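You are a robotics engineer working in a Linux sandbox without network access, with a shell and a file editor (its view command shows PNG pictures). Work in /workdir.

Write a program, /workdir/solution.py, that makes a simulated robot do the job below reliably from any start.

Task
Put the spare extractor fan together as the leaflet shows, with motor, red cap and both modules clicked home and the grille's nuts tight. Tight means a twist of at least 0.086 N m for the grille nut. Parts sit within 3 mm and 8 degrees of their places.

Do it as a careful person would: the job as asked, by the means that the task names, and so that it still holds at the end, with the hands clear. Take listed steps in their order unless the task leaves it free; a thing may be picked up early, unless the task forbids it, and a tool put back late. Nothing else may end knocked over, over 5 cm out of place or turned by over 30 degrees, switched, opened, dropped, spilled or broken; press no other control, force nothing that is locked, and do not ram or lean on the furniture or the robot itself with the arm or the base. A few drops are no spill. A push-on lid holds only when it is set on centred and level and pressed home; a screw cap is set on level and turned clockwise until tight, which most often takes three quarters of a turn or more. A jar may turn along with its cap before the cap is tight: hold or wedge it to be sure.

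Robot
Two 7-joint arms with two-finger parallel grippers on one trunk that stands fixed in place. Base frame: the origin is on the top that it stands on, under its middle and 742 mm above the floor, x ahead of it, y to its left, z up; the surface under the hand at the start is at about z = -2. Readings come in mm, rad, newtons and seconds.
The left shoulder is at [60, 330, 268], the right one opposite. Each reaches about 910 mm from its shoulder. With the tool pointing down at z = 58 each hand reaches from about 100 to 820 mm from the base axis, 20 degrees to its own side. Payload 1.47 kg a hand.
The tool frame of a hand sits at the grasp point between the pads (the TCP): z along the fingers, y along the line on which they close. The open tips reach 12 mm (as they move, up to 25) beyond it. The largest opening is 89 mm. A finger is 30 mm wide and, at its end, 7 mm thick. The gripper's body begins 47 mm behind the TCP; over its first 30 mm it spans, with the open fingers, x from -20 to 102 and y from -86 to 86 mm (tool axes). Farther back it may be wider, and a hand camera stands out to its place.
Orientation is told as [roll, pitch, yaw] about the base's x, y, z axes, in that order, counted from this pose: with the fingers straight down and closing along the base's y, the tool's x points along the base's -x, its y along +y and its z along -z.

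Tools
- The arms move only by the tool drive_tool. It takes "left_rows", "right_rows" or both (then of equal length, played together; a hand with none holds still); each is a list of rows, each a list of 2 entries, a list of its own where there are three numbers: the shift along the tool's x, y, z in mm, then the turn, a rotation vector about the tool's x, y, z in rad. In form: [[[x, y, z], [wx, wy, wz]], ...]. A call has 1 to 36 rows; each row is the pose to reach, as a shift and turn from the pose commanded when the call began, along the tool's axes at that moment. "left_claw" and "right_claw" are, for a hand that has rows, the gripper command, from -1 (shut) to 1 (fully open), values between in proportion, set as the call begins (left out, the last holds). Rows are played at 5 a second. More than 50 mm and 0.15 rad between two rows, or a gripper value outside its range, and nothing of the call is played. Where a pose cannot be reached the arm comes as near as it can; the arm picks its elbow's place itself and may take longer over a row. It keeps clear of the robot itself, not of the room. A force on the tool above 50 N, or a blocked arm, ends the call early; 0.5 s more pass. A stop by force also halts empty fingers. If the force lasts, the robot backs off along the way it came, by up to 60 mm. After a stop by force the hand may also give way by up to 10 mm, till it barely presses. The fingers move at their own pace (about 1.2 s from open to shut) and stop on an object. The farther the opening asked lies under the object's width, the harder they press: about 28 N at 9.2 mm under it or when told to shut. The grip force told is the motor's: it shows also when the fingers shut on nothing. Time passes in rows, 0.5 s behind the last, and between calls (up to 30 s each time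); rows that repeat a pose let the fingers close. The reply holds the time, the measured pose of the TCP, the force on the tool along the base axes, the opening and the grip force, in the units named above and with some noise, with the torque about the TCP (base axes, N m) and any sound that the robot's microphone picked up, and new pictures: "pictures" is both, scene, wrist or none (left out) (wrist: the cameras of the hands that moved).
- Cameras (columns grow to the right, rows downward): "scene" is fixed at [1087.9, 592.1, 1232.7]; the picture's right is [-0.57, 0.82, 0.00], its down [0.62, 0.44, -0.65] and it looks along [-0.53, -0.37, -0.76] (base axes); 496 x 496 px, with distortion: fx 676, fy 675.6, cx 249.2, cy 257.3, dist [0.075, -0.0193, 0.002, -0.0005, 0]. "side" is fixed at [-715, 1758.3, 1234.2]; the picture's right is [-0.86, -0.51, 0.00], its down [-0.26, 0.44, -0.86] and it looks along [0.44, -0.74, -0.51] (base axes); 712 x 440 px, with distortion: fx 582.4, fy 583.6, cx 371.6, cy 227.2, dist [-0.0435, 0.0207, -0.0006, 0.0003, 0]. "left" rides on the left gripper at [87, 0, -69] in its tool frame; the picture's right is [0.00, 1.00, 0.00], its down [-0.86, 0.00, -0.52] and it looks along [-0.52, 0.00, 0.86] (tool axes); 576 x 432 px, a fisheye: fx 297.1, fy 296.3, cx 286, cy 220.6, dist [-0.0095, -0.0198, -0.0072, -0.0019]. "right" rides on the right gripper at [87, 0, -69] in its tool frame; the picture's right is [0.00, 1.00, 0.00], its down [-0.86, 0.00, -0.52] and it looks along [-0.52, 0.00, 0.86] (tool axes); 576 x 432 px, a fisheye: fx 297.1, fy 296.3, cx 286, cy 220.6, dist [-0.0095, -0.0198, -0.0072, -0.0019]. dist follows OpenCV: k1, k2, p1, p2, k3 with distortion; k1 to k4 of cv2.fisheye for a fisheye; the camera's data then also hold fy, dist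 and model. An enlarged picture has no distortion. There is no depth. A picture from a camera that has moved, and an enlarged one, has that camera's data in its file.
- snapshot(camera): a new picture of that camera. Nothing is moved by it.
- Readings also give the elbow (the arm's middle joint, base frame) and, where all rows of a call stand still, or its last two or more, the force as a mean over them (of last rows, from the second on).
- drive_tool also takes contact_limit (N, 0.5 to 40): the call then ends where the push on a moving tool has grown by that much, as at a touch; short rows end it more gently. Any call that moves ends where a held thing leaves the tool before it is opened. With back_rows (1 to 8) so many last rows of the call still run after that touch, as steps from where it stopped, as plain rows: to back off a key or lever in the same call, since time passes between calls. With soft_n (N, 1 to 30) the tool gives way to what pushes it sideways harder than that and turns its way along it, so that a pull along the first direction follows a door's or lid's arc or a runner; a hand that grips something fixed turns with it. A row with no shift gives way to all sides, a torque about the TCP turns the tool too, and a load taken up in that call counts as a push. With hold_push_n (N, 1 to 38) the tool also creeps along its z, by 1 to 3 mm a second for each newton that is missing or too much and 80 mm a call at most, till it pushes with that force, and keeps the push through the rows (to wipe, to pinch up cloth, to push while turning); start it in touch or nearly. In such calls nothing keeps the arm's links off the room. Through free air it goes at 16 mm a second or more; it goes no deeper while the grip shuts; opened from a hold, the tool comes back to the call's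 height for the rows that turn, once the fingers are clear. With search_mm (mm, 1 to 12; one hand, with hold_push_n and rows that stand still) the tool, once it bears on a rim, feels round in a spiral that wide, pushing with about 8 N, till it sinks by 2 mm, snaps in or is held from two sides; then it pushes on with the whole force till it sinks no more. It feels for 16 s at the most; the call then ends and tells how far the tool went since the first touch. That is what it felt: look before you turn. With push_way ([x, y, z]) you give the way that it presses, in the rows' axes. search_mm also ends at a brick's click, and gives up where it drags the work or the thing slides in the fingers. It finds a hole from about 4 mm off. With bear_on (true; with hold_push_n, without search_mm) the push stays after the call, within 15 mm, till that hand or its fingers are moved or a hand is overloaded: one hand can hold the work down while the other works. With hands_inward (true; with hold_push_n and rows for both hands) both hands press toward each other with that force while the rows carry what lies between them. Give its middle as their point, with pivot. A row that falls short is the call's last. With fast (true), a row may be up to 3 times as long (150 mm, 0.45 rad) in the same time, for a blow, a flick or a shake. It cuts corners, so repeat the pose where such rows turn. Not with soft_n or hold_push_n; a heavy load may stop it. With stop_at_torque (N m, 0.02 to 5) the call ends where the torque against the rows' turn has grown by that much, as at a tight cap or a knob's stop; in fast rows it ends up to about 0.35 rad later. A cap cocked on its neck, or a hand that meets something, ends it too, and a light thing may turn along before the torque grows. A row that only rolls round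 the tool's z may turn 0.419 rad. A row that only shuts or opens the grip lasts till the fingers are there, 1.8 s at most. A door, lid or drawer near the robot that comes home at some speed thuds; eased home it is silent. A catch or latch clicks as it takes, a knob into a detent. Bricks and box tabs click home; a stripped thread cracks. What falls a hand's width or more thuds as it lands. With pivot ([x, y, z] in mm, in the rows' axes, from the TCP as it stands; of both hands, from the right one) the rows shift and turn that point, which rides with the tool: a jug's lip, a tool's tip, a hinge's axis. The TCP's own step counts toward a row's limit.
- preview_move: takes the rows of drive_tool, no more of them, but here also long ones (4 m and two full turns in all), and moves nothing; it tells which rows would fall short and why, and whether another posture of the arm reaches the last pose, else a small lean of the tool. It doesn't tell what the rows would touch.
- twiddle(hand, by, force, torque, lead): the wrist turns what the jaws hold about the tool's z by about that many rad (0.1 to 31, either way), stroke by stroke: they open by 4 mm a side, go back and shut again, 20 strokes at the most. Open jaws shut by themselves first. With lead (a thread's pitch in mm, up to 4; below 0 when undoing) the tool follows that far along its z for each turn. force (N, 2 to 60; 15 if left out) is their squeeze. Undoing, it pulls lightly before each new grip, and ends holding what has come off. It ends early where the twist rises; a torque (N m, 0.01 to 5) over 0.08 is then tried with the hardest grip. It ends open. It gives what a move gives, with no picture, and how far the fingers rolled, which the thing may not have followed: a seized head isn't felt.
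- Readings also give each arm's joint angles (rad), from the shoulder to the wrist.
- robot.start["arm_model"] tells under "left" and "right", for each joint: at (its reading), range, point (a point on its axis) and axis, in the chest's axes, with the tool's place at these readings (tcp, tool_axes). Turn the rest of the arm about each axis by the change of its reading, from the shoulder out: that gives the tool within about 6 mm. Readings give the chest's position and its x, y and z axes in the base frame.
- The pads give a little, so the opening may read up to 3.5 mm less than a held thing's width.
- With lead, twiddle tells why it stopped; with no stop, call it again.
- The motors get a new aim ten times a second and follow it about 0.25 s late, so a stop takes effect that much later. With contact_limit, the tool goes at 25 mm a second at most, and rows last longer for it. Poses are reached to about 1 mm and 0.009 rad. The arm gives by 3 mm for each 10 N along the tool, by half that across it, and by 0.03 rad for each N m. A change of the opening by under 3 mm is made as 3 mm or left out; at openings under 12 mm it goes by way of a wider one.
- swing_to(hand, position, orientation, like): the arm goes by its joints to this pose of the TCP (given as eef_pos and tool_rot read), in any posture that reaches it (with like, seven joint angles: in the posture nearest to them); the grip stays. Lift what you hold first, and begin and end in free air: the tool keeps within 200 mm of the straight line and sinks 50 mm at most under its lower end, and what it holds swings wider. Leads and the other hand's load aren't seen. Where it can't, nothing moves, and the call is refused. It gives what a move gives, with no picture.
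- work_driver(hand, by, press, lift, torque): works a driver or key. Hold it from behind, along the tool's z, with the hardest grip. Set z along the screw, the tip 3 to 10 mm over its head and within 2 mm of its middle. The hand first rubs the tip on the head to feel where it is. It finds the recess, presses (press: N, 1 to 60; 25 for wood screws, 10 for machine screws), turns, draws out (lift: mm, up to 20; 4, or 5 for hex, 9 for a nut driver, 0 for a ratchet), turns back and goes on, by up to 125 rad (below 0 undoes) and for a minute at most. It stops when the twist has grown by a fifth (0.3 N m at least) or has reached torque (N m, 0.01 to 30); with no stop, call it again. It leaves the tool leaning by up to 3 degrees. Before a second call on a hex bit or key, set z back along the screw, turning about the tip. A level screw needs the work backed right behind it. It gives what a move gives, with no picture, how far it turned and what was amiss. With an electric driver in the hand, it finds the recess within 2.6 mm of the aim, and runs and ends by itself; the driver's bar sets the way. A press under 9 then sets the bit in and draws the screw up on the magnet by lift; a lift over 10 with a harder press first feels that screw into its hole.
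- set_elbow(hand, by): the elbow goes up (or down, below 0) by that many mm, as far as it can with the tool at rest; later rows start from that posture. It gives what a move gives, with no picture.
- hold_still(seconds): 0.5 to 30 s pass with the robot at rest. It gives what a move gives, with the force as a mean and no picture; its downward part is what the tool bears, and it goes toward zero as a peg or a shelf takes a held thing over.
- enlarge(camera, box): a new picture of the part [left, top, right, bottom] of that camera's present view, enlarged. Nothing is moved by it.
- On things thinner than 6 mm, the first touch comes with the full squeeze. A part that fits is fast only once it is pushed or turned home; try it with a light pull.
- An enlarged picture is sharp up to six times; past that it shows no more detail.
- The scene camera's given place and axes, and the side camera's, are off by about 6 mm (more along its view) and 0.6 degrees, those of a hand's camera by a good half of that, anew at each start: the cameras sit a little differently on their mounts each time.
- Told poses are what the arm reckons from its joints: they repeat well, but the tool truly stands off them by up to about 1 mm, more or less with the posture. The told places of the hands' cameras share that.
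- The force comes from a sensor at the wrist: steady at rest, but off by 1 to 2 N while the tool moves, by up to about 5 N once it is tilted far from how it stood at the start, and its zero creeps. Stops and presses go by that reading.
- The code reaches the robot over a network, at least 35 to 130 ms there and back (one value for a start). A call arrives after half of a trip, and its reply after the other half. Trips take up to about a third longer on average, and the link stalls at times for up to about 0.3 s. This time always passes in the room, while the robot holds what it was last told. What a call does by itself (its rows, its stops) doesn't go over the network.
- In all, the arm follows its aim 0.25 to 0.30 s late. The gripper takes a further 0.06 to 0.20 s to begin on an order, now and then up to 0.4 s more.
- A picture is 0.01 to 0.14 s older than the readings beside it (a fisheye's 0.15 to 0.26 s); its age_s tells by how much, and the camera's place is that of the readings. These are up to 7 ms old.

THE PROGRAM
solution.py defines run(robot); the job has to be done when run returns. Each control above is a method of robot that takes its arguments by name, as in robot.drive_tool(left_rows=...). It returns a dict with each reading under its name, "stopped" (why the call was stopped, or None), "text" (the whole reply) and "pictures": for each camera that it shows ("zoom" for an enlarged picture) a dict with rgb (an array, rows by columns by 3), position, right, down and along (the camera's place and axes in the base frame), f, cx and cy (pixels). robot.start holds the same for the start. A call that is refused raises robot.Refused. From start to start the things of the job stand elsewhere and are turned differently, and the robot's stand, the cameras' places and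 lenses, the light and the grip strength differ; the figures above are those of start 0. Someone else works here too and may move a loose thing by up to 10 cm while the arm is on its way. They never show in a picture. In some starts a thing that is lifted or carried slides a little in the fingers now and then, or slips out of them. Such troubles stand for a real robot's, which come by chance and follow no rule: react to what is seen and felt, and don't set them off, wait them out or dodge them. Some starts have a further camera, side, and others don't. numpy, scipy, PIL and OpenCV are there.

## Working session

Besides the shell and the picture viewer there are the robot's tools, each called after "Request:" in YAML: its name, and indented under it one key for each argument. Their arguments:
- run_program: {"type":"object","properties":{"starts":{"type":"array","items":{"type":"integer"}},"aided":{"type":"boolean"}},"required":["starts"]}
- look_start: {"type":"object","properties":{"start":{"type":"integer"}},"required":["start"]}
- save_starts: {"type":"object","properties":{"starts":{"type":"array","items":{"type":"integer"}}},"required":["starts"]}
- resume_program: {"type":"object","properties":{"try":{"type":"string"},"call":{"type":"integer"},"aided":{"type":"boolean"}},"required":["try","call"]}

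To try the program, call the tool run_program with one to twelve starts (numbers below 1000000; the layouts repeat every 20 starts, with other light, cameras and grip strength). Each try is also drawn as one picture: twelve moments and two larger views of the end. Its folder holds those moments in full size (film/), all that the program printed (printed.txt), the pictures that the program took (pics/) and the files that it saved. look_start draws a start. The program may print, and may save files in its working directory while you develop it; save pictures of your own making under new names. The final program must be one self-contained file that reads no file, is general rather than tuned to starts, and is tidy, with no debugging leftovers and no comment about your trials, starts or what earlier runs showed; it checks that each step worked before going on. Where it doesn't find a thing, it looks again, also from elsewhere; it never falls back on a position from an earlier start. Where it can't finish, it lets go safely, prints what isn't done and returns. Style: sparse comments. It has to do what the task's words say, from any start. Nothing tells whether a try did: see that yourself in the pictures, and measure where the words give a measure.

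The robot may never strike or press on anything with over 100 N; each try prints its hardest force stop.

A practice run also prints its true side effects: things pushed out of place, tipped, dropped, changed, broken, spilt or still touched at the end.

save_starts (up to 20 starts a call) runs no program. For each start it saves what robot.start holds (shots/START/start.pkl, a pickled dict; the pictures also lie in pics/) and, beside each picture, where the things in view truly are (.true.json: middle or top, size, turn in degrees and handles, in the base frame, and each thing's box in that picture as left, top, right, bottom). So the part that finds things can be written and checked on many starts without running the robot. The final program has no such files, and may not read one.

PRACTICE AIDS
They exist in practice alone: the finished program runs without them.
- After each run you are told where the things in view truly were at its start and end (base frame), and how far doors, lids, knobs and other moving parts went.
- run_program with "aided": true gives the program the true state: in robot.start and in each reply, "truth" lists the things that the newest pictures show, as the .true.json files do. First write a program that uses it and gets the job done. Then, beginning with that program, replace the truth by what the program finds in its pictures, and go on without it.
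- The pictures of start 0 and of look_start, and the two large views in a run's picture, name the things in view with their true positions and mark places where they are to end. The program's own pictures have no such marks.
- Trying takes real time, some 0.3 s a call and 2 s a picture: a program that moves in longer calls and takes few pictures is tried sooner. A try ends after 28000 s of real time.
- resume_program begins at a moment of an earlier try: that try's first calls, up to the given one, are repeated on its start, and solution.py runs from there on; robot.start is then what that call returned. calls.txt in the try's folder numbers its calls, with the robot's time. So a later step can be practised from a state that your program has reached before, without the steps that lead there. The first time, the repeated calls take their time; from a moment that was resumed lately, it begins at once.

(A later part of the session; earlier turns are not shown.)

Request:
run_program:
  starts: [21,22,23,25,26,27,31,33]

```text
start 21: the program ran to its end; ended at 758 s after 458 calls; force stops 0; side effects: none; picture: runs/019_start21/film.png
truly, at the start (base frame, mm): spare fan housing middle [336.0, -15.0, 36.0], turned -96.0 degrees; fan impeller middle [440.0, 342.0, 6.0], turned -93.0 degrees; fan grille middle [344.0, -273.0, 17.0], turned -92.0 degrees; fan motor middle [311.0, 233.0, 26.0], turned -93.0 degrees; impeller cap middle [317.0, 303.0, 3.0], turned -93.0 degrees; timer module middle [321.0, 373.0, 12.0], turned -93.0 degrees; damp sensor module middle [433.0, 226.0, 12.0], turned -93.0 degrees; grille nut middle [223.0, -219.0, 3.0], turned -92.0 degrees; grille nut middle [219.0, -319.0, 3.0], turned -92.0 degrees; fan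 cover tray middle [299.0, -272.0, -3.0], turned -92.0 degrees; fan parts tray middle [377.0, 294.0, -3.0], turned -93.0 degrees; fan leaflet middle [614.0, -10.0, 123.0], turned -92.0 degrees
truly, at the end (base frame, mm): spare fan housing middle [335.0, -14.0, 36.0], turned -96.0 degrees; fan impeller middle [335.0, -13.0, 38.0], turned -83.0 degrees; fan grille middle [335.0, -14.0, 63.0], turned -96.0 degrees; fan motor middle [332.0, -14.0, 26.0], turned -96.0 degrees; impeller cap middle [335.0, -14.0, 57.0], turned -98.0 degrees; timer module middle [342.0, 59.0, 45.0], turned -96.0 degrees; damp sensor module middle [327.0, -86.0, 44.0], turned -96.0 degrees; grille nut middle [287.0, 65.0, 77.0], turned -72.0 degrees; grille nut middle [382.0, -93.0, 77.0], turned -2.0 degrees; fan parts tray middle [377.0, 294.0, -3.0], turned -93.0 degrees; fan cover tray middle [299.0, -272.0, -3.0], turned -92.0 degrees
truly, parts that move: teal welcome box left outer wall turns from 90 (shut) to 0 (open) degrees: -0 at the start, -0 to -0 on the way, -0 at the end; teal welcome box left wall top turns from 90 (shut) to 0 (open) degrees: -0 at the start, -0 to -0 on the way, -0 at the end; teal welcome box left inner wall turns from 90 (shut) to 0 (open) degrees: -0 at the start, -0 to -0 on the way, -0 at the end
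The fan is put together.
wall 1438 cpu 12

start 22: the program ran to its end; ended at 259 s after 149 calls; force stops 0; side effects: none; picture: runs/019_start22/film.png
truly, at the start (base frame, mm): spare fan housing middle [264.0, 93.0, 42.0], turned -84.0 degrees; fan impeller middle [312.0, 415.0, 12.0], turned -85.0 degrees; fan grille middle [351.0, -200.0, 23.0], turned -83.0 degrees; fan motor middle [201.0, 288.0, 32.0], turned -85.0 degrees; impeller cap middle [197.0, 358.0, 8.0], turned -85.0 degrees; timer module middle [190.0, 428.0, 18.0], turned -85.0 degrees; damp sensor module middle [323.0, 300.0, 18.0], turned -85.0 degrees; grille nut middle [223.0, -166.0, 9.0], turned -83.0 degrees; grille nut middle [235.0, -266.0, 9.0], turned -83.0 degrees; fan leaflet middle [534.0, 115.0, 129.0], turned -86.0 degrees; fan parts tray middle [257.0, 359.0, 3.0], turned -85.0 degrees; fan cover tray middle [306.0, -206.0, 3.0], turned -83.0 degrees
truly, at the end (base frame, mm): spare fan housing middle [273.0, 99.0, 42.0], turned -84.0 degrees; fan impeller middle [274.0, 100.0, 44.0], turned -91.0 degrees; fan grille middle [351.0, -200.0, 23.0], turned -83.0 degrees; fan motor middle [271.0, 99.0, 32.0], turned -85.0 degrees; impeller cap middle [238.0, 83.0, 48.0], turned -111.0 degrees; timer module middle [190.0, 428.0, 18.0], turned -85.0 degrees; damp sensor module middle [323.0, 300.0, 18.0], turned -85.0 degrees; grille nut middle [223.0, -166.0, 9.0], turned -83.0 degrees; grille nut middle [235.0, -266.0, 9.0], turned -83.0 degrees; fan parts tray middle [257.0, 359.0, 3.0], turned -85.0 degrees; fan cover tray middle [306.0, -206.0, 3.0], turned -83.0 degrees; fan leaflet middle [534.0, 115.0, 129.0], turned -86.0 degrees
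Trying the red cap again: the red cap did not click home.
Stopped: the red cap was not found. Not done: red cap, damp sensor module, timer module, grille, first nut, second nut
wall 451 cpu 7

start 23: the program ran to its end; ended at 741 s after 464 calls; force stops 0; side effects: none; picture: runs/019_start23/film.png
truly, at the start (base frame, mm): spare fan housing middle [338.0, 48.0, 44.0], turned -88.0 degrees; fan impeller middle [387.0, 365.0, 14.0], turned -87.0 degrees; fan grille middle [335.0, -226.0, 25.0], turned -70.0 degrees; fan motor middle [270.0, 244.0, 34.0], turned -87.0 degrees; impeller cap middle [269.0, 314.0, 10.0], turned -87.0 degrees; timer module middle [266.0, 384.0, 20.0], turned -87.0 degrees; damp sensor module middle [392.0, 249.0, 20.0], turned -87.0 degrees; grille nut middle [202.0, -221.0, 11.0], turned -70.0 degrees; grille nut middle [236.0, -315.0, 11.0], turned -70.0 degrees; fan leaflet middle [596.0, 79.0, 131.0], turned -87.0 degrees; fan cover tray middle [292.0, -242.0, 5.0], turned -70.0 degrees; fan parts tray middle [329.0, 311.0, 5.0], turned -87.0 degrees
truly, at the end (base frame, mm): spare fan housing middle [336.0, 51.0, 44.0], turned -90.0 degrees; fan impeller middle [337.0, 52.0, 46.0], turned -77.0 degrees; fan grille middle [337.0, 52.0, 71.0], turned -90.0 degrees; fan motor middle [334.0, 51.0, 34.0], turned -90.0 degrees; impeller cap middle [336.0, 51.0, 65.0], turned -42.0 degrees; timer module middle [336.0, 124.0, 52.0], turned -90.0 degrees; damp sensor module middle [337.0, -21.0, 52.0], turned -90.0 degrees; grille nut middle [281.0, 125.0, 85.0], turned -22.0 degrees; grille nut middle [392.0, -22.0, 85.0], turned 23.0 degrees; fan parts tray middle [329.0, 311.0, 5.0], turned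 -87.0 degrees; fan cover tray middle [292.0, -242.0, 5.0], turned -70.0 degrees
truly, parts that move: teal welcome box left inner wall turns from 90 (shut) to 0 (open) degrees: -0 at the start, -0 to -0 on the way, -0 at the end
The fan is put together.
wall 1408 cpu 12

start 25: the program ran to its end; ended at 755 s after 458 calls; force stops 0; side effects: none; picture: runs/019_start25/film.png
truly, at the start (base frame, mm): spare fan housing middle [308.0, 24.0, 36.0], turned -70.0 degrees; fan impeller middle [335.0, 341.0, 6.0], turned -84.0 degrees; fan grille middle [339.0, -283.0, 17.0], turned -87.0 degrees; fan motor middle [227.0, 212.0, 26.0], turned -84.0 degrees; impeller cap middle [221.0, 282.0, 3.0], turned -84.0 degrees; timer module middle [213.0, 351.0, 12.0], turned -84.0 degrees; damp sensor module middle [348.0, 226.0, 12.0], turned -84.0 degrees; grille nut middle [214.0, -239.0, 3.0], turned -87.0 degrees; grille nut middle [218.0, -339.0, 3.0], turned -87.0 degrees; fan leaflet middle [562.0, 84.0, 124.0], turned -84.0 degrees; fan parts tray middle [281.0, 284.0, -3.0], turned -84.0 degrees; fan cover tray middle [294.0, -285.0, -3.0], turned -87.0 degrees
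truly, at the end (base frame, mm): spare fan housing middle [304.0, 22.0, 36.0], turned -73.0 degrees; fan impeller middle [304.0, 23.0, 38.0], turned -87.0 degrees; fan grille middle [304.0, 23.0, 63.0], turned -73.0 degrees; fan motor middle [302.0, 22.0, 26.0], turned -73.0 degrees; impeller cap middle [304.0, 22.0, 57.0], turned -85.0 degrees; timer module middle [283.0, 92.0, 45.0], turned -73.0 degrees; damp sensor module middle [325.0, -48.0, 44.0], turned -73.0 degrees; grille nut middle [230.0, 77.0, 77.0], turned 41.0 degrees; grille nut middle [378.0, -33.0, 77.0], turned -3.0 degrees; fan cover tray middle [294.0, -285.0, -3.0], turned -87.0 degrees; fan parts tray middle [281.0, 284.0, -3.0], turned -84.0 degrees
The fan is put together.
wall 1497 cpu 13

start 26: the program ran to its end; ended at 739 s after 450 calls; force stops 0; side effects: none; picture: runs/019_start26/film.png
truly, at the start (base frame, mm): spare fan housing middle [315.0, 93.0, 41.0], turned -95.0 degrees; fan impeller middle [424.0, 385.0, 11.0], turned -100.0 degrees; fan grille middle [337.0, -210.0, 22.0], turned -102.0 degrees; fan motor middle [283.0, 293.0, 31.0], turned -100.0 degrees; impeller cap middle [298.0, 361.0, 8.0], turned -100.0 degrees; timer module middle [310.0, 430.0, 17.0], turned -100.0 degrees; damp sensor module middle [403.0, 271.0, 17.0], turned -100.0 degrees; grille nut middle [227.0, -135.0, 8.0], turned -102.0 degrees; grille nut middle [206.0, -233.0, 8.0], turned -102.0 degrees; fan parts tray middle [356.0, 346.0, 2.0], turned -100.0 degrees; fan cover tray middle [293.0, -200.0, 2.0], turned -102.0 degrees; fan leaflet middle [596.0, 61.0, 129.0], turned -96.0 degrees
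truly, at the end (base frame, mm): spare fan housing middle [314.0, 88.0, 41.0], turned -96.0 degrees; fan impeller middle [315.0, 89.0, 43.0], turned -109.0 degrees; fan grille middle [315.0, 87.0, 68.0], turned -96.0 degrees; fan motor middle [312.0, 88.0, 31.0], turned -96.0 degrees; impeller cap middle [314.0, 88.0, 62.0], turned -105.0 degrees; timer module middle [322.0, 161.0, 50.0], turned -96.0 degrees; damp sensor module middle [307.0, 15.0, 49.0], turned -96.0 degrees; grille nut middle [361.0, 9.0, 82.0], turned -115.0 degrees; grille nut middle [267.0, 167.0, 82.0], turned -14.0 degrees; fan parts tray middle [356.0, 346.0, 2.0], turned -100.0 degrees; fan cover tray middle [293.0, -200.0, 2.0], turned -102.0 degrees
The fan is put together.
wall 1404 cpu 12

start 27: the program ran to its end; ended at 695 s after 447 calls; force stops 0; side effects: none; picture: runs/019_start27/film.png
truly, at the start (base frame, mm): spare fan housing middle [338.0, -58.0, 42.0], turned -95.0 degrees; fan impeller middle [417.0, 255.0, 12.0], turned -88.0 degrees; fan grille middle [377.0, -333.0, 23.0], turned -95.0 degrees; fan motor middle [300.0, 134.0, 32.0], turned -88.0 degrees; impeller cap middle [299.0, 204.0, 9.0], turned -88.0 degrees; timer module middle [296.0, 274.0, 19.0], turned -88.0 degrees; damp sensor module middle [422.0, 139.0, 19.0], turned -88.0 degrees; grille nut middle [259.0, -273.0, 9.0], turned -95.0 degrees; grille nut middle [251.0, -373.0, 9.0], turned -95.0 degrees; fan leaflet middle [615.0, -59.0, 130.0], turned -93.0 degrees; fan cover tray middle [333.0, -330.0, 3.0], turned -95.0 degrees; fan parts tray middle [359.0, 202.0, 3.0], turned -88.0 degrees
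truly, at the end (base frame, mm): spare fan housing middle [340.0, -58.0, 42.0], turned -99.0 degrees; fan impeller middle [340.0, -57.0, 45.0], turned -87.0 degrees; fan grille middle [340.0, -58.0, 69.0], turned -99.0 degrees; fan motor middle [338.0, -58.0, 33.0], turned -100.0 degrees; impeller cap middle [340.0, -58.0, 64.0], turned -97.0 degrees; timer module middle [352.0, 14.0, 51.0], turned -99.0 degrees; damp sensor module middle [328.0, -130.0, 51.0], turned -99.0 degrees; grille nut middle [298.0, 24.0, 83.0], turned -47.0 degrees; grille nut middle [382.0, -140.0, 83.0], turned 11.0 degrees; fan cover tray middle [333.0, -330.0, 3.0], turned -95.0 degrees; fan parts tray middle [359.0, 202.0, 3.0], turned -88.0 degrees
truly, parts that move: teal welcome box left outer wall turns from 90 (shut) to 0 (open) degrees: -0 at the start, -0 to -0 on the way, -0 at the end; teal welcome box left wall top turns from 90 (shut) to 0 (open) degrees: -0 at the start, -0 to -0 on the way, -0 at the end; teal welcome box left inner wall turns from 90 (shut) to 0 (open) degrees: -0 at the start, -0 to -0 on the way, -0 at the end
The fan is put together.
wall 1364 cpu 12

start 31: the program ran to its end; ended at 763 s after 510 calls; force stops 0; side effects: none; picture: runs/019_start31/film.png
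truly, at the start (base frame, mm): spare fan housing middle [292.0, 18.0, 40.0], turned -86.0 degrees; fan impeller middle [329.0, 352.0, 10.0], turned -82.0 degrees; fan grille middle [332.0, -274.0, 21.0], turned -106.0 degrees; fan motor middle [224.0, 221.0, 30.0], turned -82.0 degrees; impeller cap middle [217.0, 290.0, 6.0], turned -82.0 degrees; timer module middle [207.0, 360.0, 16.0], turned -82.0 degrees; damp sensor module middle [346.0, 238.0, 16.0], turned -82.0 degrees; grille nut middle [228.0, -191.0, 7.0], turned -106.0 degrees; grille nut middle [200.0, -287.0, 7.0], turned -106.0 degrees; fan cover tray middle [289.0, -261.0, 1.0], turned -106.0 degrees; fan leaflet middle [557.0, 45.0, 127.0], turned -88.0 degrees; fan parts tray middle [277.0, 294.0, 1.0], turned -82.0 degrees
truly, at the end (base frame, mm): spare fan housing middle [291.0, 20.0, 40.0], turned -87.0 degrees; fan impeller middle [291.0, 20.0, 42.0], turned -75.0 degrees; fan grille middle [291.0, 20.0, 67.0], turned -87.0 degrees; fan motor middle [289.0, 20.0, 30.0], turned -87.0 degrees; impeller cap middle [291.0, 20.0, 61.0], turned -108.0 degrees; timer module middle [287.0, 93.0, 48.0], turned -87.0 degrees; damp sensor module middle [295.0, -53.0, 48.0], turned -87.0 degrees; grille nut middle [232.0, 91.0, 81.0], turned -82.0 degrees; grille nut middle [350.0, -51.0, 81.0], turned -6.0 degrees; fan parts tray middle [277.0, 294.0, 1.0], turned -82.0 degrees; fan cover tray middle [289.0, -261.0, 1.0], turned -106.0 degrees
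Trying the second nut again: the nut is not where it was.
The fan is put together.
wall 1450 cpu 15

start 33: the program ran to its end; ended at 764 s after 477 calls; force stops 0; side effects: none; picture: runs/019_start33/film.png
truly, at the start (base frame, mm): spare fan housing middle [322.0, -41.0, 36.0], turned -89.0 degrees; fan impeller middle [371.0, 290.0, 6.0], turned -86.0 degrees; fan grille middle [402.0, -314.0, 17.0], turned -81.0 degrees; fan motor middle [258.0, 165.0, 26.0], turned -86.0 degrees; impeller cap middle [255.0, 235.0, 3.0], turned -86.0 degrees; timer module middle [250.0, 305.0, 13.0], turned -86.0 degrees; damp sensor module middle [380.0, 175.0, 13.0], turned -86.0 degrees; grille nut middle [272.0, -284.0, 3.0], turned -81.0 degrees; grille nut middle [288.0, -382.0, 3.0], turned -81.0 degrees; fan leaflet middle [602.0, -28.0, 124.0], turned -82.0 degrees; fan cover tray middle [357.0, -321.0, -3.0], turned -81.0 degrees; fan parts tray middle [315.0, 235.0, -3.0], turned -86.0 degrees
truly, at the end (base frame, mm): spare fan housing middle [316.0, -39.0, 36.0], turned -90.0 degrees; fan impeller middle [316.0, -39.0, 38.0], turned -78.0 degrees; fan grille middle [316.0, -39.0, 63.0], turned -90.0 degrees; fan motor middle [314.0, -39.0, 26.0], turned -90.0 degrees; impeller cap middle [316.0, -39.0, 58.0], turned -85.0 degrees; timer module middle [316.0, 34.0, 45.0], turned -90.0 degrees; damp sensor module middle [316.0, -112.0, 45.0], turned -89.0 degrees; grille nut middle [371.0, -114.0, 77.0], turned -59.0 degrees; grille nut middle [261.0, 35.0, 77.0], turned -22.0 degrees; fan cover tray middle [357.0, -321.0, -3.0], turned -81.0 degrees; fan parts tray middle [315.0, 235.0, -3.0], turned -86.0 degrees
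Trying the grille again: the grille slipped out of the fingers.
The fan is put together.
wall 1490 cpu 13
```

```bash
cd /workdir && ls && wc -l src/* lib.py && python3 sm.py 019_start22 | head -80
```

```text
arm.py
base0.py
base1.py
build.sh
c1.py
c2.py
c3.py
c4.py
c5.py
c6.py
c7.py
cal.pkl
dev.py
ed.py
fitdim.py
lib.py
mont.py
pics
rec.py
runs
shots
show.py
sm.py
solution.py
src
src_bak1
start0
t0.py
t1.py
t2.py
t3.py
t4.py
t5.py
tr.sh
v
x0.npy
   115 src/a_geom.py
    95 src/b_models.py
   145 src/c_view.py
    68 src/d_find.py
    65 src/devtail.py
   184 src/e_hand.py
   478 src/f_job.py
     8 src/s009.py
    40 src/x1.py
    30 src/x2.py
    12 src/x3.py
  1085 lib.py
  2325 total
##### 019_start22

[1] find_housing: f.98 c1.00 c1.00 c.94 p4:/4N c1.00 left mount 0.4 -1.1 5.8 0.1 0.2 -0.2 housing 264.1 93.6 -2.9 0.0 0.0 5.8 
[17] motor: f.99 [ 2.74 -0.28] m.99 m.99 m.70 m.89 l.96 | l.99 h1.00 p4:/-1N p4:/1N p4:/3N h=1.6 | p15:1.4/13N p4:12.3/1N p4:12.3/4N p15:12.1/15N SNAP(23N z55.9) 
[56] impeller: f.89 [0.52 0. ] m.87 m.87 m.88 m.88 l.96 | l.94 h.90 p4:/-1N p4:/-0N p4:/-0N p4:/3N h=0.2 
[82] cap: f.99 [ 3.14 -0.28] m1.00 m1.00 m.90 m.90 l.65 l.84 | l.71 l.64 h1.00 STOP@101(force on the tool changed by a) p4:/4N h=13.0 p8:13.0/8N p8s:3.8/7N STOP@104(ank and bears again, or is hel) | p15:3.6/14N p4:15.7/-0N p4:8.0/2N p4:8.0/4N p15:7.9/15N 
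!! Trying the red cap again: the red cap did not click home. 
[113] recover: 
[116] cap: f.00 f.00 f.00 f.00 f.00 f.56 f.00 f.00 f.00 f.00 f.00 
!! Stopped: the red cap was not found. Not done: red cap, damp sensor module, timer module, grille, first nut, second nut 
!! wall 451 cpu 7
```

```bash
cd /workdir && cat src/e_hand.py src/f_job.py
```

```text
# ---------------------------------------------------------------- the hands

def tool_pose(aim):
    return frame(*aim) @ FINGERS_DOWN


def tip_reach(opening):
    """How far the finger tips stand out beyond the TCP."""
    return np.sqrt(55 ** 2 - (opening / 2 - 9) ** 2) - 30.3


def gripper_solids(opening):
    tip, solids = tip_reach(opening), [box(64, 110, -150, -46)]
    for side in (-1, 1):
        solids += [box(30, 7, tip - 45, tip, y=side * (opening / 2 + 3.5)),
                   box(28, 13, tip - 45, tip - 9, y=side * (opening / 2 + 6.5)),
                   hull(corners(32, 18, tip - 37, y=side * (opening / 2 + 10)), corners(32, 70, -50, y=side * 48))]
    return solids


HAND_BULK = [box(30, 84, -47, 25), box(40, 140, -80, -15), box(130, 60, -110, -47, x=45)]
LIGHT = 4
STRAY_PER_NEWTON = 0.29


class Hand:
    """One arm with its camera. aim is the commanded x, y, z, yaw, pitch and roll."""

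    def __init__(self, robot, name):
        self.robot, self.name = robot, name
        self.side = 1 if name == 'left' else -1
        self.shoulder = np.array([60, 330 * self.side])
        self.sounds = []
        self.read(robot.start)
        self.aim = np.zeros(6)
        self.take_aim_from_reading()
        wound = robot.start[name + '_joint angles'][6] + PI - self.wrist_turn(self.aim[:2], self.aim[3])
        self.aim[3] += self.side * 2 * PI * round(wound / 2 / PI)
        self.push = 0
        self.table = self.load = None
        self.lens = robot.start['pictures'].get(name) or robot.snapshot(camera=name)['pictures'][name]
        self.mount = inv(self.tool) @ camera_pose(self.lens)
        self.mount_error = np.eye(4)

    def read(self, reply):
        self.reply = reply
        self.at = np.r_[reply[self.name + '_eef_pos'], reply[self.name + '_tool_rot'][::-1]]
        self.tool = tool_pose(self.at)
        self.opening = reply[self.name + '_width']
        self.force = np.array(reply.get(self.name + '_mean force', reply[self.name + '_wrist_force']))
        self.twist = reply[self.name + '_wrist_torque'][2]
        if reply.get('heard'):
            self.sounds.append(str(reply['heard']))
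        return reply['stopped']

    def miss(self):
        off = self.at - self.aim
        return np.r_[off[:3], wrap(off[3:])]

    def take_aim_from_reading(self):
        self.aim, self.free_moves = self.aim + self.miss(), 0

    def drive(self, rows, opening=None, **options):
        if opening is not None:
            options[self.name + '_claw'] = float(np.clip(opening / 44.5 - 1, -1, 1))
        return self.read(self.robot.drive_tool(**{self.name + '_rows': rows}, **options))

    def wrist_turn(self, xy, yaw):
        """How far the wrist stands from its stop, where the camera faces the shoulder."""
        way = xy - self.shoulder
        return self.side * (yaw - np.arctan2(way[1], way[0]))

    def aim_for(self, x, y, z, yaw, pitch=0, roll=0):
        """That aim, with the yaw wound so that the wrist stays within its range."""
        yaws = [w for w in wrap(yaw) + 2 * PI * np.arange(-2, 3) if -0.3 < self.wrist_turn([x, y], w) < 6.2]
        return np.array([x, y, z, min(yaws, key=lambda w: abs(w - self.aim[3])), pitch, roll])

    def aim_at(self, tool):
        angles = Rotation.from_matrix((tool @ FINGERS_DOWN)[:3, :3]).as_euler('xyz')
        return self.aim_for(*tool[:3, 3], *angles[::-1])

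    def path(self, aims, step, turn):
        path = [self.aim]
        for aim in aims:
            way = aim - path[-1]
            count = int(max(norm(way[:3]) / step, norm(way[3:]) / turn)) + 1
            path += list(np.linspace(path[-1], aim, count + 1)[1:])
        return path[1:]

    def rows(self, path):
        moves = [inv(tool_pose(self.aim)) @ tool_pose(aim) for aim in path]
        return [[m[:3, 3].tolist(), Rotation.from_matrix(m[:3, :3]).as_rotvec().tolist()] for m in moves]

    def reaches(self, *aims):
        reply = self.robot.preview_move(**{self.name + '_rows': self.rows(self.path(aims, 150, 0.6))})
        return 'fall short' not in reply['text']

    def go(self, *aims, step=40, settle=0, **options):
        """Move through the aims; gives the reason if the move was stopped."""
        path = self.path(aims, step, 0.12) + [aims[-1]] * settle
        for first in range(0, len(path), 36):
            stopped = self.drive(self.rows(path[first:first + 36]), **options)
            self.aim = path[first:first + 36][-1]
            if not stopped and (norm(self.miss()[:3]) > 6 or norm(self.miss()[3:]) > 0.06):
                stopped = 'out of reach'
            if stopped:
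                self.take_aim_from_reading()
                return stopped
        if 'contact_limit' not in options:
            # Readings scatter round the commanded pose, so their running mean recovers it.
            self.free_moves += 1
            self.aim = self.aim + self.miss() / self.free_moves
        return None

    def at_height(self, z):
        return np.r_[self.aim[:2], z, self.aim[3:]]

    def set_opening(self, opening):
        if self.drive([[[0, 0, 0], [0, 0, 0]]], opening):
            self.take_aim_from_reading()

    def roll(self, angle, **options):
        """A quick turn about the tool's own axis."""
        turns = np.linspace(0, angle, int(abs(angle) / 0.38) + 2)[1:]
        stopped = self.drive([[[0, 0, 0], [0, 0, float(turn)]] for turn in turns], **options)
        self.aim[3] -= angle
        if stopped:
            self.take_aim_from_reading()
        return stopped

    def counter_stray(self, force):
        """The shift that makes up for how this push bends the arm away from its shoulder."""
        inward = np.r_[self.shoulder - self.at[:2], 0] @ self.tool[:3, :3]
        growth, self.push = max(force, LIGHT) - max(self.push, LIGHT), force
        return STRAY_PER_NEWTON * growth * inward / norm(inward)

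    def bear(self, rows, **options):
        stopped = self.drive([[shift.tolist(), turn.tolist()] for shift, turn in rows], **options)
        if stopped:
            self.push = LIGHT
        self.take_aim_from_reading()
        return stopped

    def press(self, force, rows=6, turn=0, **options):
        """Push straight down with this force, then turn clockwise."""
        shift, down = self.counter_stray(force), -self.tool[2, :3]
        moves = [(shift * min(1, (k + 1) / 3), 0 * down) for k in range(rows)]
        moves += [(shift, a * down) for a in np.linspace(0, turn, int(np.ceil(turn / 0.1)) + 1)[1:]]
        return self.bear(moves, hold_push_n=force, push_way=down.tolist(), **options)

    def sink(self, force):
        """Go down until the tool bears on something."""
        for _ in range(4):
            height = self.at[2]
            self.press(force)
            if height - self.at[2] < 1 or self.force[2] > 0.6 * force:
                return

    def push_harder(self):
        return self.bear([(self.counter_stray(self.force[2] + 3) - 1.2 * self.tool[2, :3], np.zeros(3))] * 2)

    def clicked(self):
        return any('snap' in sound or 'click' in sound for sound in self.sounds)

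    def ease_off(self):
        if self.push:
            self.press(1)
            self.push = 0

    def view(self, picture):
        return View(picture, camera_pose(picture) @ self.mount_error, [(gripper_solids(self.opening), self.tool)])

    def snapshot(self):
        return self.view(self.robot.snapshot(camera=self.name)['pictures'][self.name])

    def zoom(self, point, radius):
        """An enlarged picture of what lies within the radius round the point."""
        wide = View(self.lens, self.tool @ self.mount @ self.mount_error)
        half = np.clip(self.lens['f'] * np.arctan(radius / norm(point - wide.eye)), 24, 185)
        middle = np.clip(wide.project(point)[0], half, np.subtract(wide.rgb.shape[1::-1], half + 1))
        area = [int(v) for v in np.r_[middle - half, middle + half]]
        return self.view(self.robot.enlarge(camera=self.name, box=area)['pictures']['zoom'])


# ---------------------------------------------------------------- the job

HIGH = 300
CARRY = 104
TIPS = 24.5
PLAY = 16
STROKE = 2.5
FREE_STROKES = 13
GRIPPED_PUSH = 15
HARDEST_PUSH = 40
HOLD_DOWN = 9
TIGHT = 0.135


@dataclass(eq=False)
class Step:
    """A part and its seat in the housing.

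    entry: how far over its seat it meets the rim; rest: how far over it a light push may leave it;
    tips: the height of the finger tips on it; grips: its width for each turn of the hand against it;
    thumb: for a part that clicks, the opening of the fingers that press it and the height at which they bear.
    """
    name: str
    shape: Shape
    seat: np.ndarray
    entry: float
    rest: float
    tips: float
    grips: dict
    thumb: tuple = None


@dataclass
class Load:
    """A part in the fingers: its pose in the tool frame, its width and the place that it came from."""
    shape: Shape
    pose: np.ndarray
    width: float
    origin: np.ndarray


def all_round(width):
    return {k * PI / 6: width for k in range(12)}


def across(length):
    return {0: 24, PI: 24, PI / 2: length, -PI / 2: length}


BESIDE_PLUG = {a + b: 40 for a in (0, PI) for b in (0, -0.4, 0.4)}
INNER_STEPS = [Step('motor', MOTOR, frame(z=4), 14, 4.5, 18, BESIDE_PLUG, (20, 30)),
               Step('impeller', IMPELLER, frame(z=36), 30, 2, 13, all_round(37.3)),
               Step('red cap', CAP, frame(z=58.5), 7.5, 5.5, 2.5, all_round(24), (0, 15.6)),
               Step('damp sensor module', SENSOR, frame(0, -73, 36), 14, 10, 20, across(32), (14, 33)),
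               Step('timer module', TIMER, frame(0, 73, 36), 14, 10, 20, across(44), (14, 33))]
OUTER_STEPS = [Step('grille', GRILLE, frame(z=DECK), 15, 2, 31, {0.64: 40, 0.64 + PI: 40}),
               Step('first nut', NUT, frame(*STUDS[0], LID), 12, 8.5, 3, all_round(26)),
               Step('second nut', NUT, frame(*STUDS[1], LID), 12, 8.5, 3, all_round(26))]
STEPS = INNER_STEPS + OUTER_STEPS


def crowding(solids, aim, points):
    """A cost for solids of the hand that come close to the points at this aim."""
    points = apply(inv(tool_pose(aim)), points)
    room = min((points @ planes[:, :3].T + planes[:, 3]).max(1).min() for planes in solids)
    return max(0, 6 - room) / 3


class Job:
    def __init__(self, robot):
        self.robot = robot
        self.left, self.right = Hand(robot, 'left'), Hand(robot, 'right')
        self.housing = None
        self.done = []
        self.obstacles = []

    def other(self, hand):
        return self.left if hand is self.right else self.right

    def assembly(self):
        """The solids of the housing and of the parts in it, with their poses."""
        if self.housing is None:
            return []
        return [(HOUSING.solids, self.housing)] + [(s.shape.solids, self.housing @ s.seat) for s in self.done]

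    def top(self):
        """What shows of the fan from above, and its pose on the housing."""
        covered = any(step.shape is GRILLE for step in self.done)
        return (GRILLE, frame(z=DECK)) if covered else (HOUSING, frame())

    # -- moving

    def move(self, hand, *aims, **options):
        stopped = hand.go(*aims, **options)
        self.check_load(hand)
        if stopped:
            raise Mishap(f'the {hand.name} hand was stopped: {stopped}')

    def check_load(self, hand):
        if hand.load and hand.opening < hand.load.width - 5:
            name, hand.load = hand.load.shape.name, None
            raise Mishap(f'the {name} slipped out of the fingers')

    def travel(self, hand, aim, **options):
        """Up, across and down."""
        height = max(aim[2], min(hand.aim[2], HIGH))
        self.move(hand, hand.at_height(height), np.r_[aim[:2], height, aim[3:]], aim, settle=2, **options)

    def park(self, hand):
        aim = hand.aim_for(320, 440 * hand.side, HIGH, 0.8 * hand.side)
        if norm(aim - hand.aim) > 5:
            self.travel(hand, aim)

    def let_go(self, hand):
        hand.ease_off()
        hand.load = None
        hand.set_opening(hand.opening + 12)

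    def strain(self, hand, aim):
        """How awkward a pose is: near the robot, the housing, the leaflet's side or the wrist's stops."""
        camera = apply(frame(*aim), [-100, 0, 0])[:2]
        posts = norm(camera - [[60, 330], [60, -330], [-20, 0]], axis=1)
        turn = hand.wrist_turn(aim[:2], aim[3])
        strain = np.sum((170 - posts).clip(0) / 15) + max(0, camera[0] - self.housing[0, 3] - 70) / 25
        strain += 6 * max(0, 0.3 - turn, turn - 5.7)
        wrist = apply(frame(*aim), [0, 0, 247])
        strain += max(0, 135 - np.hypot(norm(wrist[:2] - hand.shoulder) - 76, wrist[2] - 268)) / 3
        marks = np.vstack([outline(150, 190, DECK)[:, :3], corners(150, 190, DECK), np.c_[STUDS, [STUD_TIP] * 2]])
        return strain + crowding(HAND_BULK, aim, apply(self.housing, marks))

    # -- looking

    def with_blockers(self, hand, view, shape):
        """The view, with all that is known to stand in the way of seeing the shape."""
        if hand.load:
            view.blockers.append((hand.load.shape.solids, hand.tool @ hand.load.pose))
        view.blockers += [b for b in self.assembly() if b[0] is not shape.solids]
        return view

    def survey(self, hand, first_y):
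        """Pairs of views of the table, from one place after the other."""
        for x, y in ((335, first_y), (335, 230 - first_y), (400, 400), (300, first_y - 60), (335, -130)):
            views = []
            for aside in (-70, 70):
                side = hand.side * (y + aside)
                yaw = np.arctan2(side - hand.shoulder[1], x - 60) + 0.3 * hand.side if y > 200 else 0
                self.travel(hand, hand.aim_for(x, side, HIGH, yaw, 0.18), opening=None if hand.load else 89)
                views.append(hand.snapshot())
            yield views

    def find_housing(self, hand):
        shape, base = self.top()
        table, heights = (-5, (-14, 0, 14)) if hand.table is None else (hand.table, (0,))
        for views in self.survey(hand, 60):
            for spot in spots(shape, views, table + base[2, 3]):
                pose, share = match(shape, hand.zoom(shape.middle(spot), 150), spot, 15, heights=heights)
                if share > 0.66:
                    self.set_housing(pose @ inv(base))
                    return
        raise GiveUp('the housing was not found')

    def set_housing(self, pose):
        yaw = yaw_of(pose)
        if self.top()[0] is GRILLE:
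            yaw = yaw_of(self.housing) + wrap(yaw - yaw_of(self.housing), PI)
        self.housing = frame(*pose[:3, 3], yaw)

    def feel_table(self, hand):
        """The table's height, from a touch on a free corner of the housing."""
        x, y, z = apply(self.housing, [53, 68, DECK + TIPS + 25])
        self.travel(hand, hand.aim_for(x, y, z, yaw_of(self.housing) - PI / 2), opening=16)
        hand.go(hand.at_height(z - 50), step=3, contact_limit=3)
        hand.press(LIGHT)
        table = hand.at[2] - tip_reach(hand.opening) - DECK
        hand.ease_off()
        self.move(hand, hand.at_height(170), settle=2)
        return table

    def calibrate(self, hand):
        """Learn the table's height, and from views of the housing how the camera sits on its mount."""
        for _ in range(4):
            if self.housing is None:
                self.find_housing(hand)
            views, fits = [], []
            for yaw, z, aside in ((0.1, 220, 0), (1.3, 170, 50), (2.6, 170, -50)):
                x, y, _ = apply(frame(*self.housing[:2, 3], 0, yaw * hand.side), [15, aside * hand.side, 0])
                self.travel(hand, hand.aim_for(x, y, z, yaw * hand.side), opening=89)
                views.append(self.with_blockers(hand, hand.zoom(apply(self.housing, [0, 0, DECK]), 130), HOUSING))
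                fits.append(match(HOUSING, views[-1], self.housing, 25, 0.2, range(-30, 31, 6)))
            fits, shares = zip(*fits)
            _, self.housing, misfit = solve_mount(views, fits, fits[1][2, 3])
            if misfit < 0.5 and min(shares) > 0.7:
                table = self.feel_table(hand)
                view = self.with_blockers(hand, hand.snapshot(), HOUSING)
                error, self.housing, _ = solve_mount(views, fits, table)
                view.pose = view.pose @ error
                if match(HOUSING, view, self.housing, 3, 0)[1] > 0.7:
                    hand.mount_error, hand.table = error, table
                    return
            self.housing = None
        raise GiveUp(f'the {hand.name} camera could not be calibrated')

    def locate_housing(self, hand, view):
        """Measure the housing afresh; tells whether it is still about where it was."""
        shape, base = self.top()
        self.with_blockers(hand, view, shape)
        guess = frame(*self.housing[:2, 3], hand.table, yaw_of(self.housing)) @ base
        for reach, span in ((8, 0.12), (30, 0.5)):
            pose, share = match(shape, view, guess, reach, span)
            if share > 0.72:
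                self.set_housing(pose @ inv(base))
                return True
        return False

    def find_part(self, hand, shape):
        """The part's pose, and points on the other loose parts."""
        level = hand.table + TRAY
        for views in self.survey(hand, 230):
            views = [self.with_blockers(hand, view, shape) for view in views]
            for spot in spots(shape, views, level):
                pose, share = match(shape, hand.zoom(shape.middle(spot), shape.radius + 35), spot, 12)
                if share > 0.6:
                    loose = {s.shape for s in STEPS if s not in self.done} - {GRILLE}
                    return pose, [apply(place, ring(other.radius, min(other.height, 35))[:, :3]) for other in loose
                                  for place in spots(other, views, level)[:1 + (other is NUT)] if gap(place, pose) > 20]
        raise GiveUp(f'the {shape.name} was not found')

    def measure_part(self, hand, shape, guess):
        view = hand.zoom(shape.middle(guess), shape.radius + 22)
        pose, share = refine(shape, [view], match(shape, view, guess, 6, 0)[0], [3, 3, 3, 0.005, 0.005, 0.02])
        if share < 0.6:
            raise Mishap(f'the {shape.name} is not where it was')
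        return sunk(pose, view, hand.table + TRAY * (pose[2, 3] > hand.table + 0.6 * TRAY))

    def look_in_hand(self, hand):
        """Measure afresh how the part sits in the fingers, where it may have slid or tipped."""
        shape, pose, axes = hand.load.shape, hand.tool @ hand.load.pose, hand.tool[:3, :3]
        size = max(shape.radius, shape.height / 2)
        view = hand.snapshot() if shape is GRILLE else hand.zoom(shape.middle(pose), size + 16)
        fit, share = refine(shape, [view], pose, [1, 0.3, 0.2, 0.005, 0.02, 0.03], 1, axes)
        if share < 0.85:
            pads = hand.tool @ frame(z=TIPS - 6)
            tipped = [pads @ frame(pitch=a) @ inv(pads) @ pose for a in np.linspace(-0.3, 0.3, 21)]
            guess = search(shape, view, tipped, 10, 1, axes.T[::2])
            slid = refine(shape, [view], guess, [2, 0.3, 2, 0.005, 0.1, 0.03], 1, axes)
            if slid[1] > share + 0.08:
                fit, share = slid
        if share < 0.55:
            raise Mishap(f'the {shape.name} does not sit right in the fingers')
        hand.load.pose = inv(hand.tool) @ fit

    # -- taking

    def best_seating(self, hand, step, held, yaw):
        """The part's turn in its seat that suits the hand best, and its cost."""
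        count = {0: 24, IMPELLER.period: 14, PI: 2}.get(step.shape.period, 1)
        ways = []
        for k in range(count):
            turn = frame(yaw=2 * PI * k / count)
            aim = hand.aim_at(self.housing @ step.seat @ turn @ inv(held))
            cost = self.strain(hand, aim) + 0.3 * abs(aim[3] - yaw) + 3 * (count == 2 and k)
            if step.shape is NUT:
                cost += 3 * max(0, hand.wrist_turn(aim[:2], aim[3]) - 1.2)
            ways.append((cost, turn))
        return min(ways, key=lambda way: way[0])

    def grip_aim(self, hand, step, pose, turn, lean, height=0):
        tips = max(step.tips + 8 * abs(lean), 1.5 + 15 * abs(lean), height)
        at_tips = frame(*pose[:3, 3], yaw_of(pose) + turn) @ frame(z=tips, pitch=lean)
        return hand.aim_at(at_tips @ frame(z=TIPS) @ FINGERS_DOWN)

    def best_grip(self, hand, step, pose, obstacles):
        """The hand's turn against the part, and the lean that it needs close to its shoulder."""
        def cost(grip):
            aim = self.grip_aim(hand, step, pose, *grip)
            return (self.strain(hand, aim) + self.best_seating(hand, step, inv(tool_pose(aim)) @ pose, aim[3])[0]
                    + 2 * sum(crowding(solids[step.grips[grip[0]]], aim, points) for points in obstacles)
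                    + 0.15 * abs(aim[3] - hand.aim[3]) + 2.5 * bool(grip[1]) + 6 * abs(grip[1]))

        solids = {width: gripper_solids(width + PLAY) + HAND_BULK[2:] for width in set(step.grips.values())}
        grips = [(turn, lean) for turn in step.grips for lean in (0, 0.12, -0.12, -0.2, -0.28, -0.36)]
        for grip in sorted(grips, key=cost)[:12]:
            aim = self.grip_aim(hand, step, pose, *grip)
            if hand.reaches(np.r_[aim[:2], hand.aim[2], aim[3:]], aim):
                return grip
        raise GiveUp(f'the {step.name} is out of reach')

    def take(self, hand, step):
        shape = step.shape
        pose, neighbours = self.find_part(hand, shape)
        if shape.period == PI:
            pose = frame(*pose[:3, 3], wrap(yaw_of(pose), PI))
        turn, lean = self.best_grip(hand, step, pose, neighbours + self.obstacles)
        width = step.grips[turn]

        def over(height):
            return self.grip_aim(hand, step, pose, turn, lean, height)

        self.travel(hand, over(165), opening=89)
        pose = self.measure_part(hand, shape, pose)
        self.move(hand, over(shape.height + 12), settle=2)
        pose = self.measure_part(hand, shape, pose)
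        self.move(hand, over(shape.height + 5), opening=width + PLAY, settle=3)
        hand.go(over(step.tips), step=5, contact_limit=6)
        if hand.at[2] > over(step.tips)[2] + 2:
            self.obstacles.append(apply(hand.tool, corners(20, width + PLAY + 7, TIPS)))
            raise Mishap(f'the fingers met something on their way to the {shape.name}')
        hand.set_opening(width - 12)
        if abs(hand.opening - width + 1) > 3:
            raise Mishap(f'the fingers missed the {shape.name}')
        pose = frame(*pose[:3, 3], yaw_of(pose))
        hand.load = Load(shape, inv(hand.tool) @ pose, hand.opening, pose)
        hand.load.pose[1, 3] = 0
        self.look_in_hand(hand)

    # -- putting in place

    def height_over_seat(self, hand, step):
        return (hand.tool @ hand.load.pose)[2, 3] - (self.housing @ step.seat)[2, 3]

    def watch_housing(self, watcher):
        """Bring the free hand to where it sees the housing from the side, and measure it."""
        for _ in range(2):
            x, y = self.housing[:2, 3] + [10, 215 * watcher.side]
            self.travel(watcher, watcher.aim_for(x, y, 220, 0.1 * watcher.side, 0.3, -0.75 * watcher.side), opening=89)
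            if self.locate_housing(watcher, watcher.zoom(apply(self.housing, [0, 0, LID]), 140)):
                return
            self.find_housing(watcher)
        raise Mishap('the housing cannot be seen from the side')

    def line_up(self, hand, step):
        """Measure the part against the housing. The grille hides it, so the other hand watches."""
        if step.shape is GRILLE:
            view = self.other(hand).zoom(apply(self.housing, [0, 0, LID]), 140)
            view.blockers.append((HAND_BULK, hand.tool))
            pose, share = match(GRILLE, view, hand.tool @ hand.load.pose, 8, 0.1, (-3, 0, 3))
            if share > 0.6:
                hand.load.pose = inv(hand.tool) @ pose
        elif not self.locate_housing(hand, hand.snapshot()):
            self.find_housing(hand)
            return False
        return True

    def insert(self, hand, step):
        """Carry the part over its seat and lower it with a light push."""
        turn = self.best_seating(hand, step, hand.load.pose, hand.aim[3])[1]

        def over(height):
            return hand.aim_at(frame(z=height) @ self.housing @ step.seat @ turn @ inv(hand.load.pose))

        if step.shape is GRILLE:
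            self.watch_housing(self.other(hand))
        for _ in range(3):
            self.travel(hand, over(CARRY - step.seat[2, 3]), step=25)
            self.look_in_hand(hand)
            if not self.line_up(hand, step):
                continue
            self.move(hand, over(CARRY - step.seat[2, 3] - 8), settle=2)
            hand.go(over(step.entry + 3), step=5, contact_limit=5)
            hand.sounds.clear()
            hand.sink(LIGHT)
            if self.height_over_seat(hand, step) > step.rest:
                hand.sink(2 * LIGHT)
            if self.height_over_seat(hand, step) > step.rest:
                hand.press(2 * LIGHT, search_mm=3)
            self.check_load(hand)
            if -5 < self.height_over_seat(hand, step) < step.rest:
                return
            hand.ease_off()
        raise Mishap(f'the {step.name} did not go in')

    def click_home(self, hand, step):
        """Push the part while it is gripped; where that is not enough, with the finger tips from above."""
        if not hand.clicked():
            hand.press(GRIPPED_PUSH)
        hand.ease_off()
        x, y = (hand.tool @ hand.load.pose)[:2, 3]
        self.let_go(hand)
        if hand.clicked():
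            return
        opening, height = step.thumb
        home = (self.housing @ step.seat)[2, 3] + height + tip_reach(opening)
        self.travel(hand, np.r_[x, y, home + step.rest + 6, hand.aim[3], 0, 0])
        hand.set_opening(opening)
        hand.sink(LIGHT)
        hand.press(GRIPPED_PUSH)
        while not hand.clicked() and hand.force[2] < HARDEST_PUSH and hand.at[2] > home - 4:
            if hand.push_harder():
                break
        if not hand.clicked() and abs(hand.at[2] - home) > 1.5:
            raise Mishap(f'the {step.name} did not click home')
        hand.ease_off()

    def tightens(self, hand):
        """Go on in small steps, since the hand springs back from a stop; tells whether the twist holds up."""
        hand.press(HOLD_DOWN, 4)
        high = 0
        for _ in range(9):
            hand.press(HOLD_DOWN, 1, 0.06)
            high += hand.twist > TIGHT
            if high == 3:
                return True
        return False

    def screw_tight(self, hand, step):
        """Start the thread, run the nut down and tighten it; the push keeps the fan from turning along."""
        hand.press(LIGHT, 3, 1.6, pivot=hand.load.pose[:3, 3].tolist())
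        hand.ease_off()
        x, y = (hand.tool @ hand.load.pose)[:2, 3]
        self.let_go(hand)
        yaw = np.arctan2(y - hand.shoulder[1], x - hand.shoulder[0]) + 0.15 * hand.side
        start = hand.aim_for(x, y, hand.table + LID + 6 + TIPS, yaw)
        self.move(hand, hand.at_height(start[2] + 5), np.r_[x, y, start[2] + 5, hand.aim[3], 0, 0])
        resisted = False
        for stroke in range(3 * FREE_STROKES):
            hand.roll(hand.aim[3] - start[3])
            self.move(hand, start)
            hand.set_opening(14)
            if abs(hand.opening - 2 * NUT.radius) > 4:
                raise Mishap(f'the {step.name} is not on its stud')
            if stroke == 0:
                hand.press(LIGHT, 4, STROKE, stop_at_torque=0.08)
            elif stroke < FREE_STROKES and not resisted:
                resisted = hand.roll(STROKE, stop_at_torque=0.08)
            elif hand.press(HOLD_DOWN, 4, STROKE, stop_at_torque=0.1) and self.tightens(hand):
                self.let_go(hand)
                return
            self.let_go(hand)
        raise GiveUp(f'the {step.name} does not get tight')

    def recover(self, hand):
        """Put back what the hand holds and lift it clear."""
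        hand.ease_off()
        if hand.load:
            try:
                aim = hand.aim_at(hand.load.origin @ inv(hand.load.pose))
                self.travel(hand, aim + [0, 0, CARRY, 0, 0, 0], step=25)
                hand.go(aim - [0, 0, 5, 0, 0, 0], step=4, contact_limit=3)
            except Mishap as trouble:
                print(f'While putting a part back, {trouble}.')
        self.let_go(hand)
        hand.go(hand.at_height(max(hand.aim[2], 190)), settle=2)

    def fit(self, hand, step):
        for _ in range(5):
            try:
                self.park(self.other(hand))
                if hand.table is None:
                    self.calibrate(hand)
                self.take(hand, step)
                self.insert(hand, step)
                if step.thumb:
                    self.click_home(hand, step)
                elif step.shape is NUT:
                    self.screw_tight(hand, step)
                else:
                    self.let_go(hand)
                self.done.append(step)
                hand.go(hand.at_height(190), settle=2)
                return
            except (Mishap, self.robot.Refused) as trouble:
                print(f'Trying the {step.name} again: {trouble}.')
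                self.recover(hand)
        raise GiveUp(f'the {step.name} could not be fitted')

    def work(self):
        try:
            for step in STEPS:
                self.fit(self.left if step in INNER_STEPS else self.right, step)
            print('The fan is put together.')
        except GiveUp as reason:
            print(f'Stopped: {reason}. Not done:', ', '.join(s.name for s in STEPS if s not in self.done))
        for hand in (self.left, self.right):
            self.park(hand)


def run(robot):
    Job(robot).work()
```

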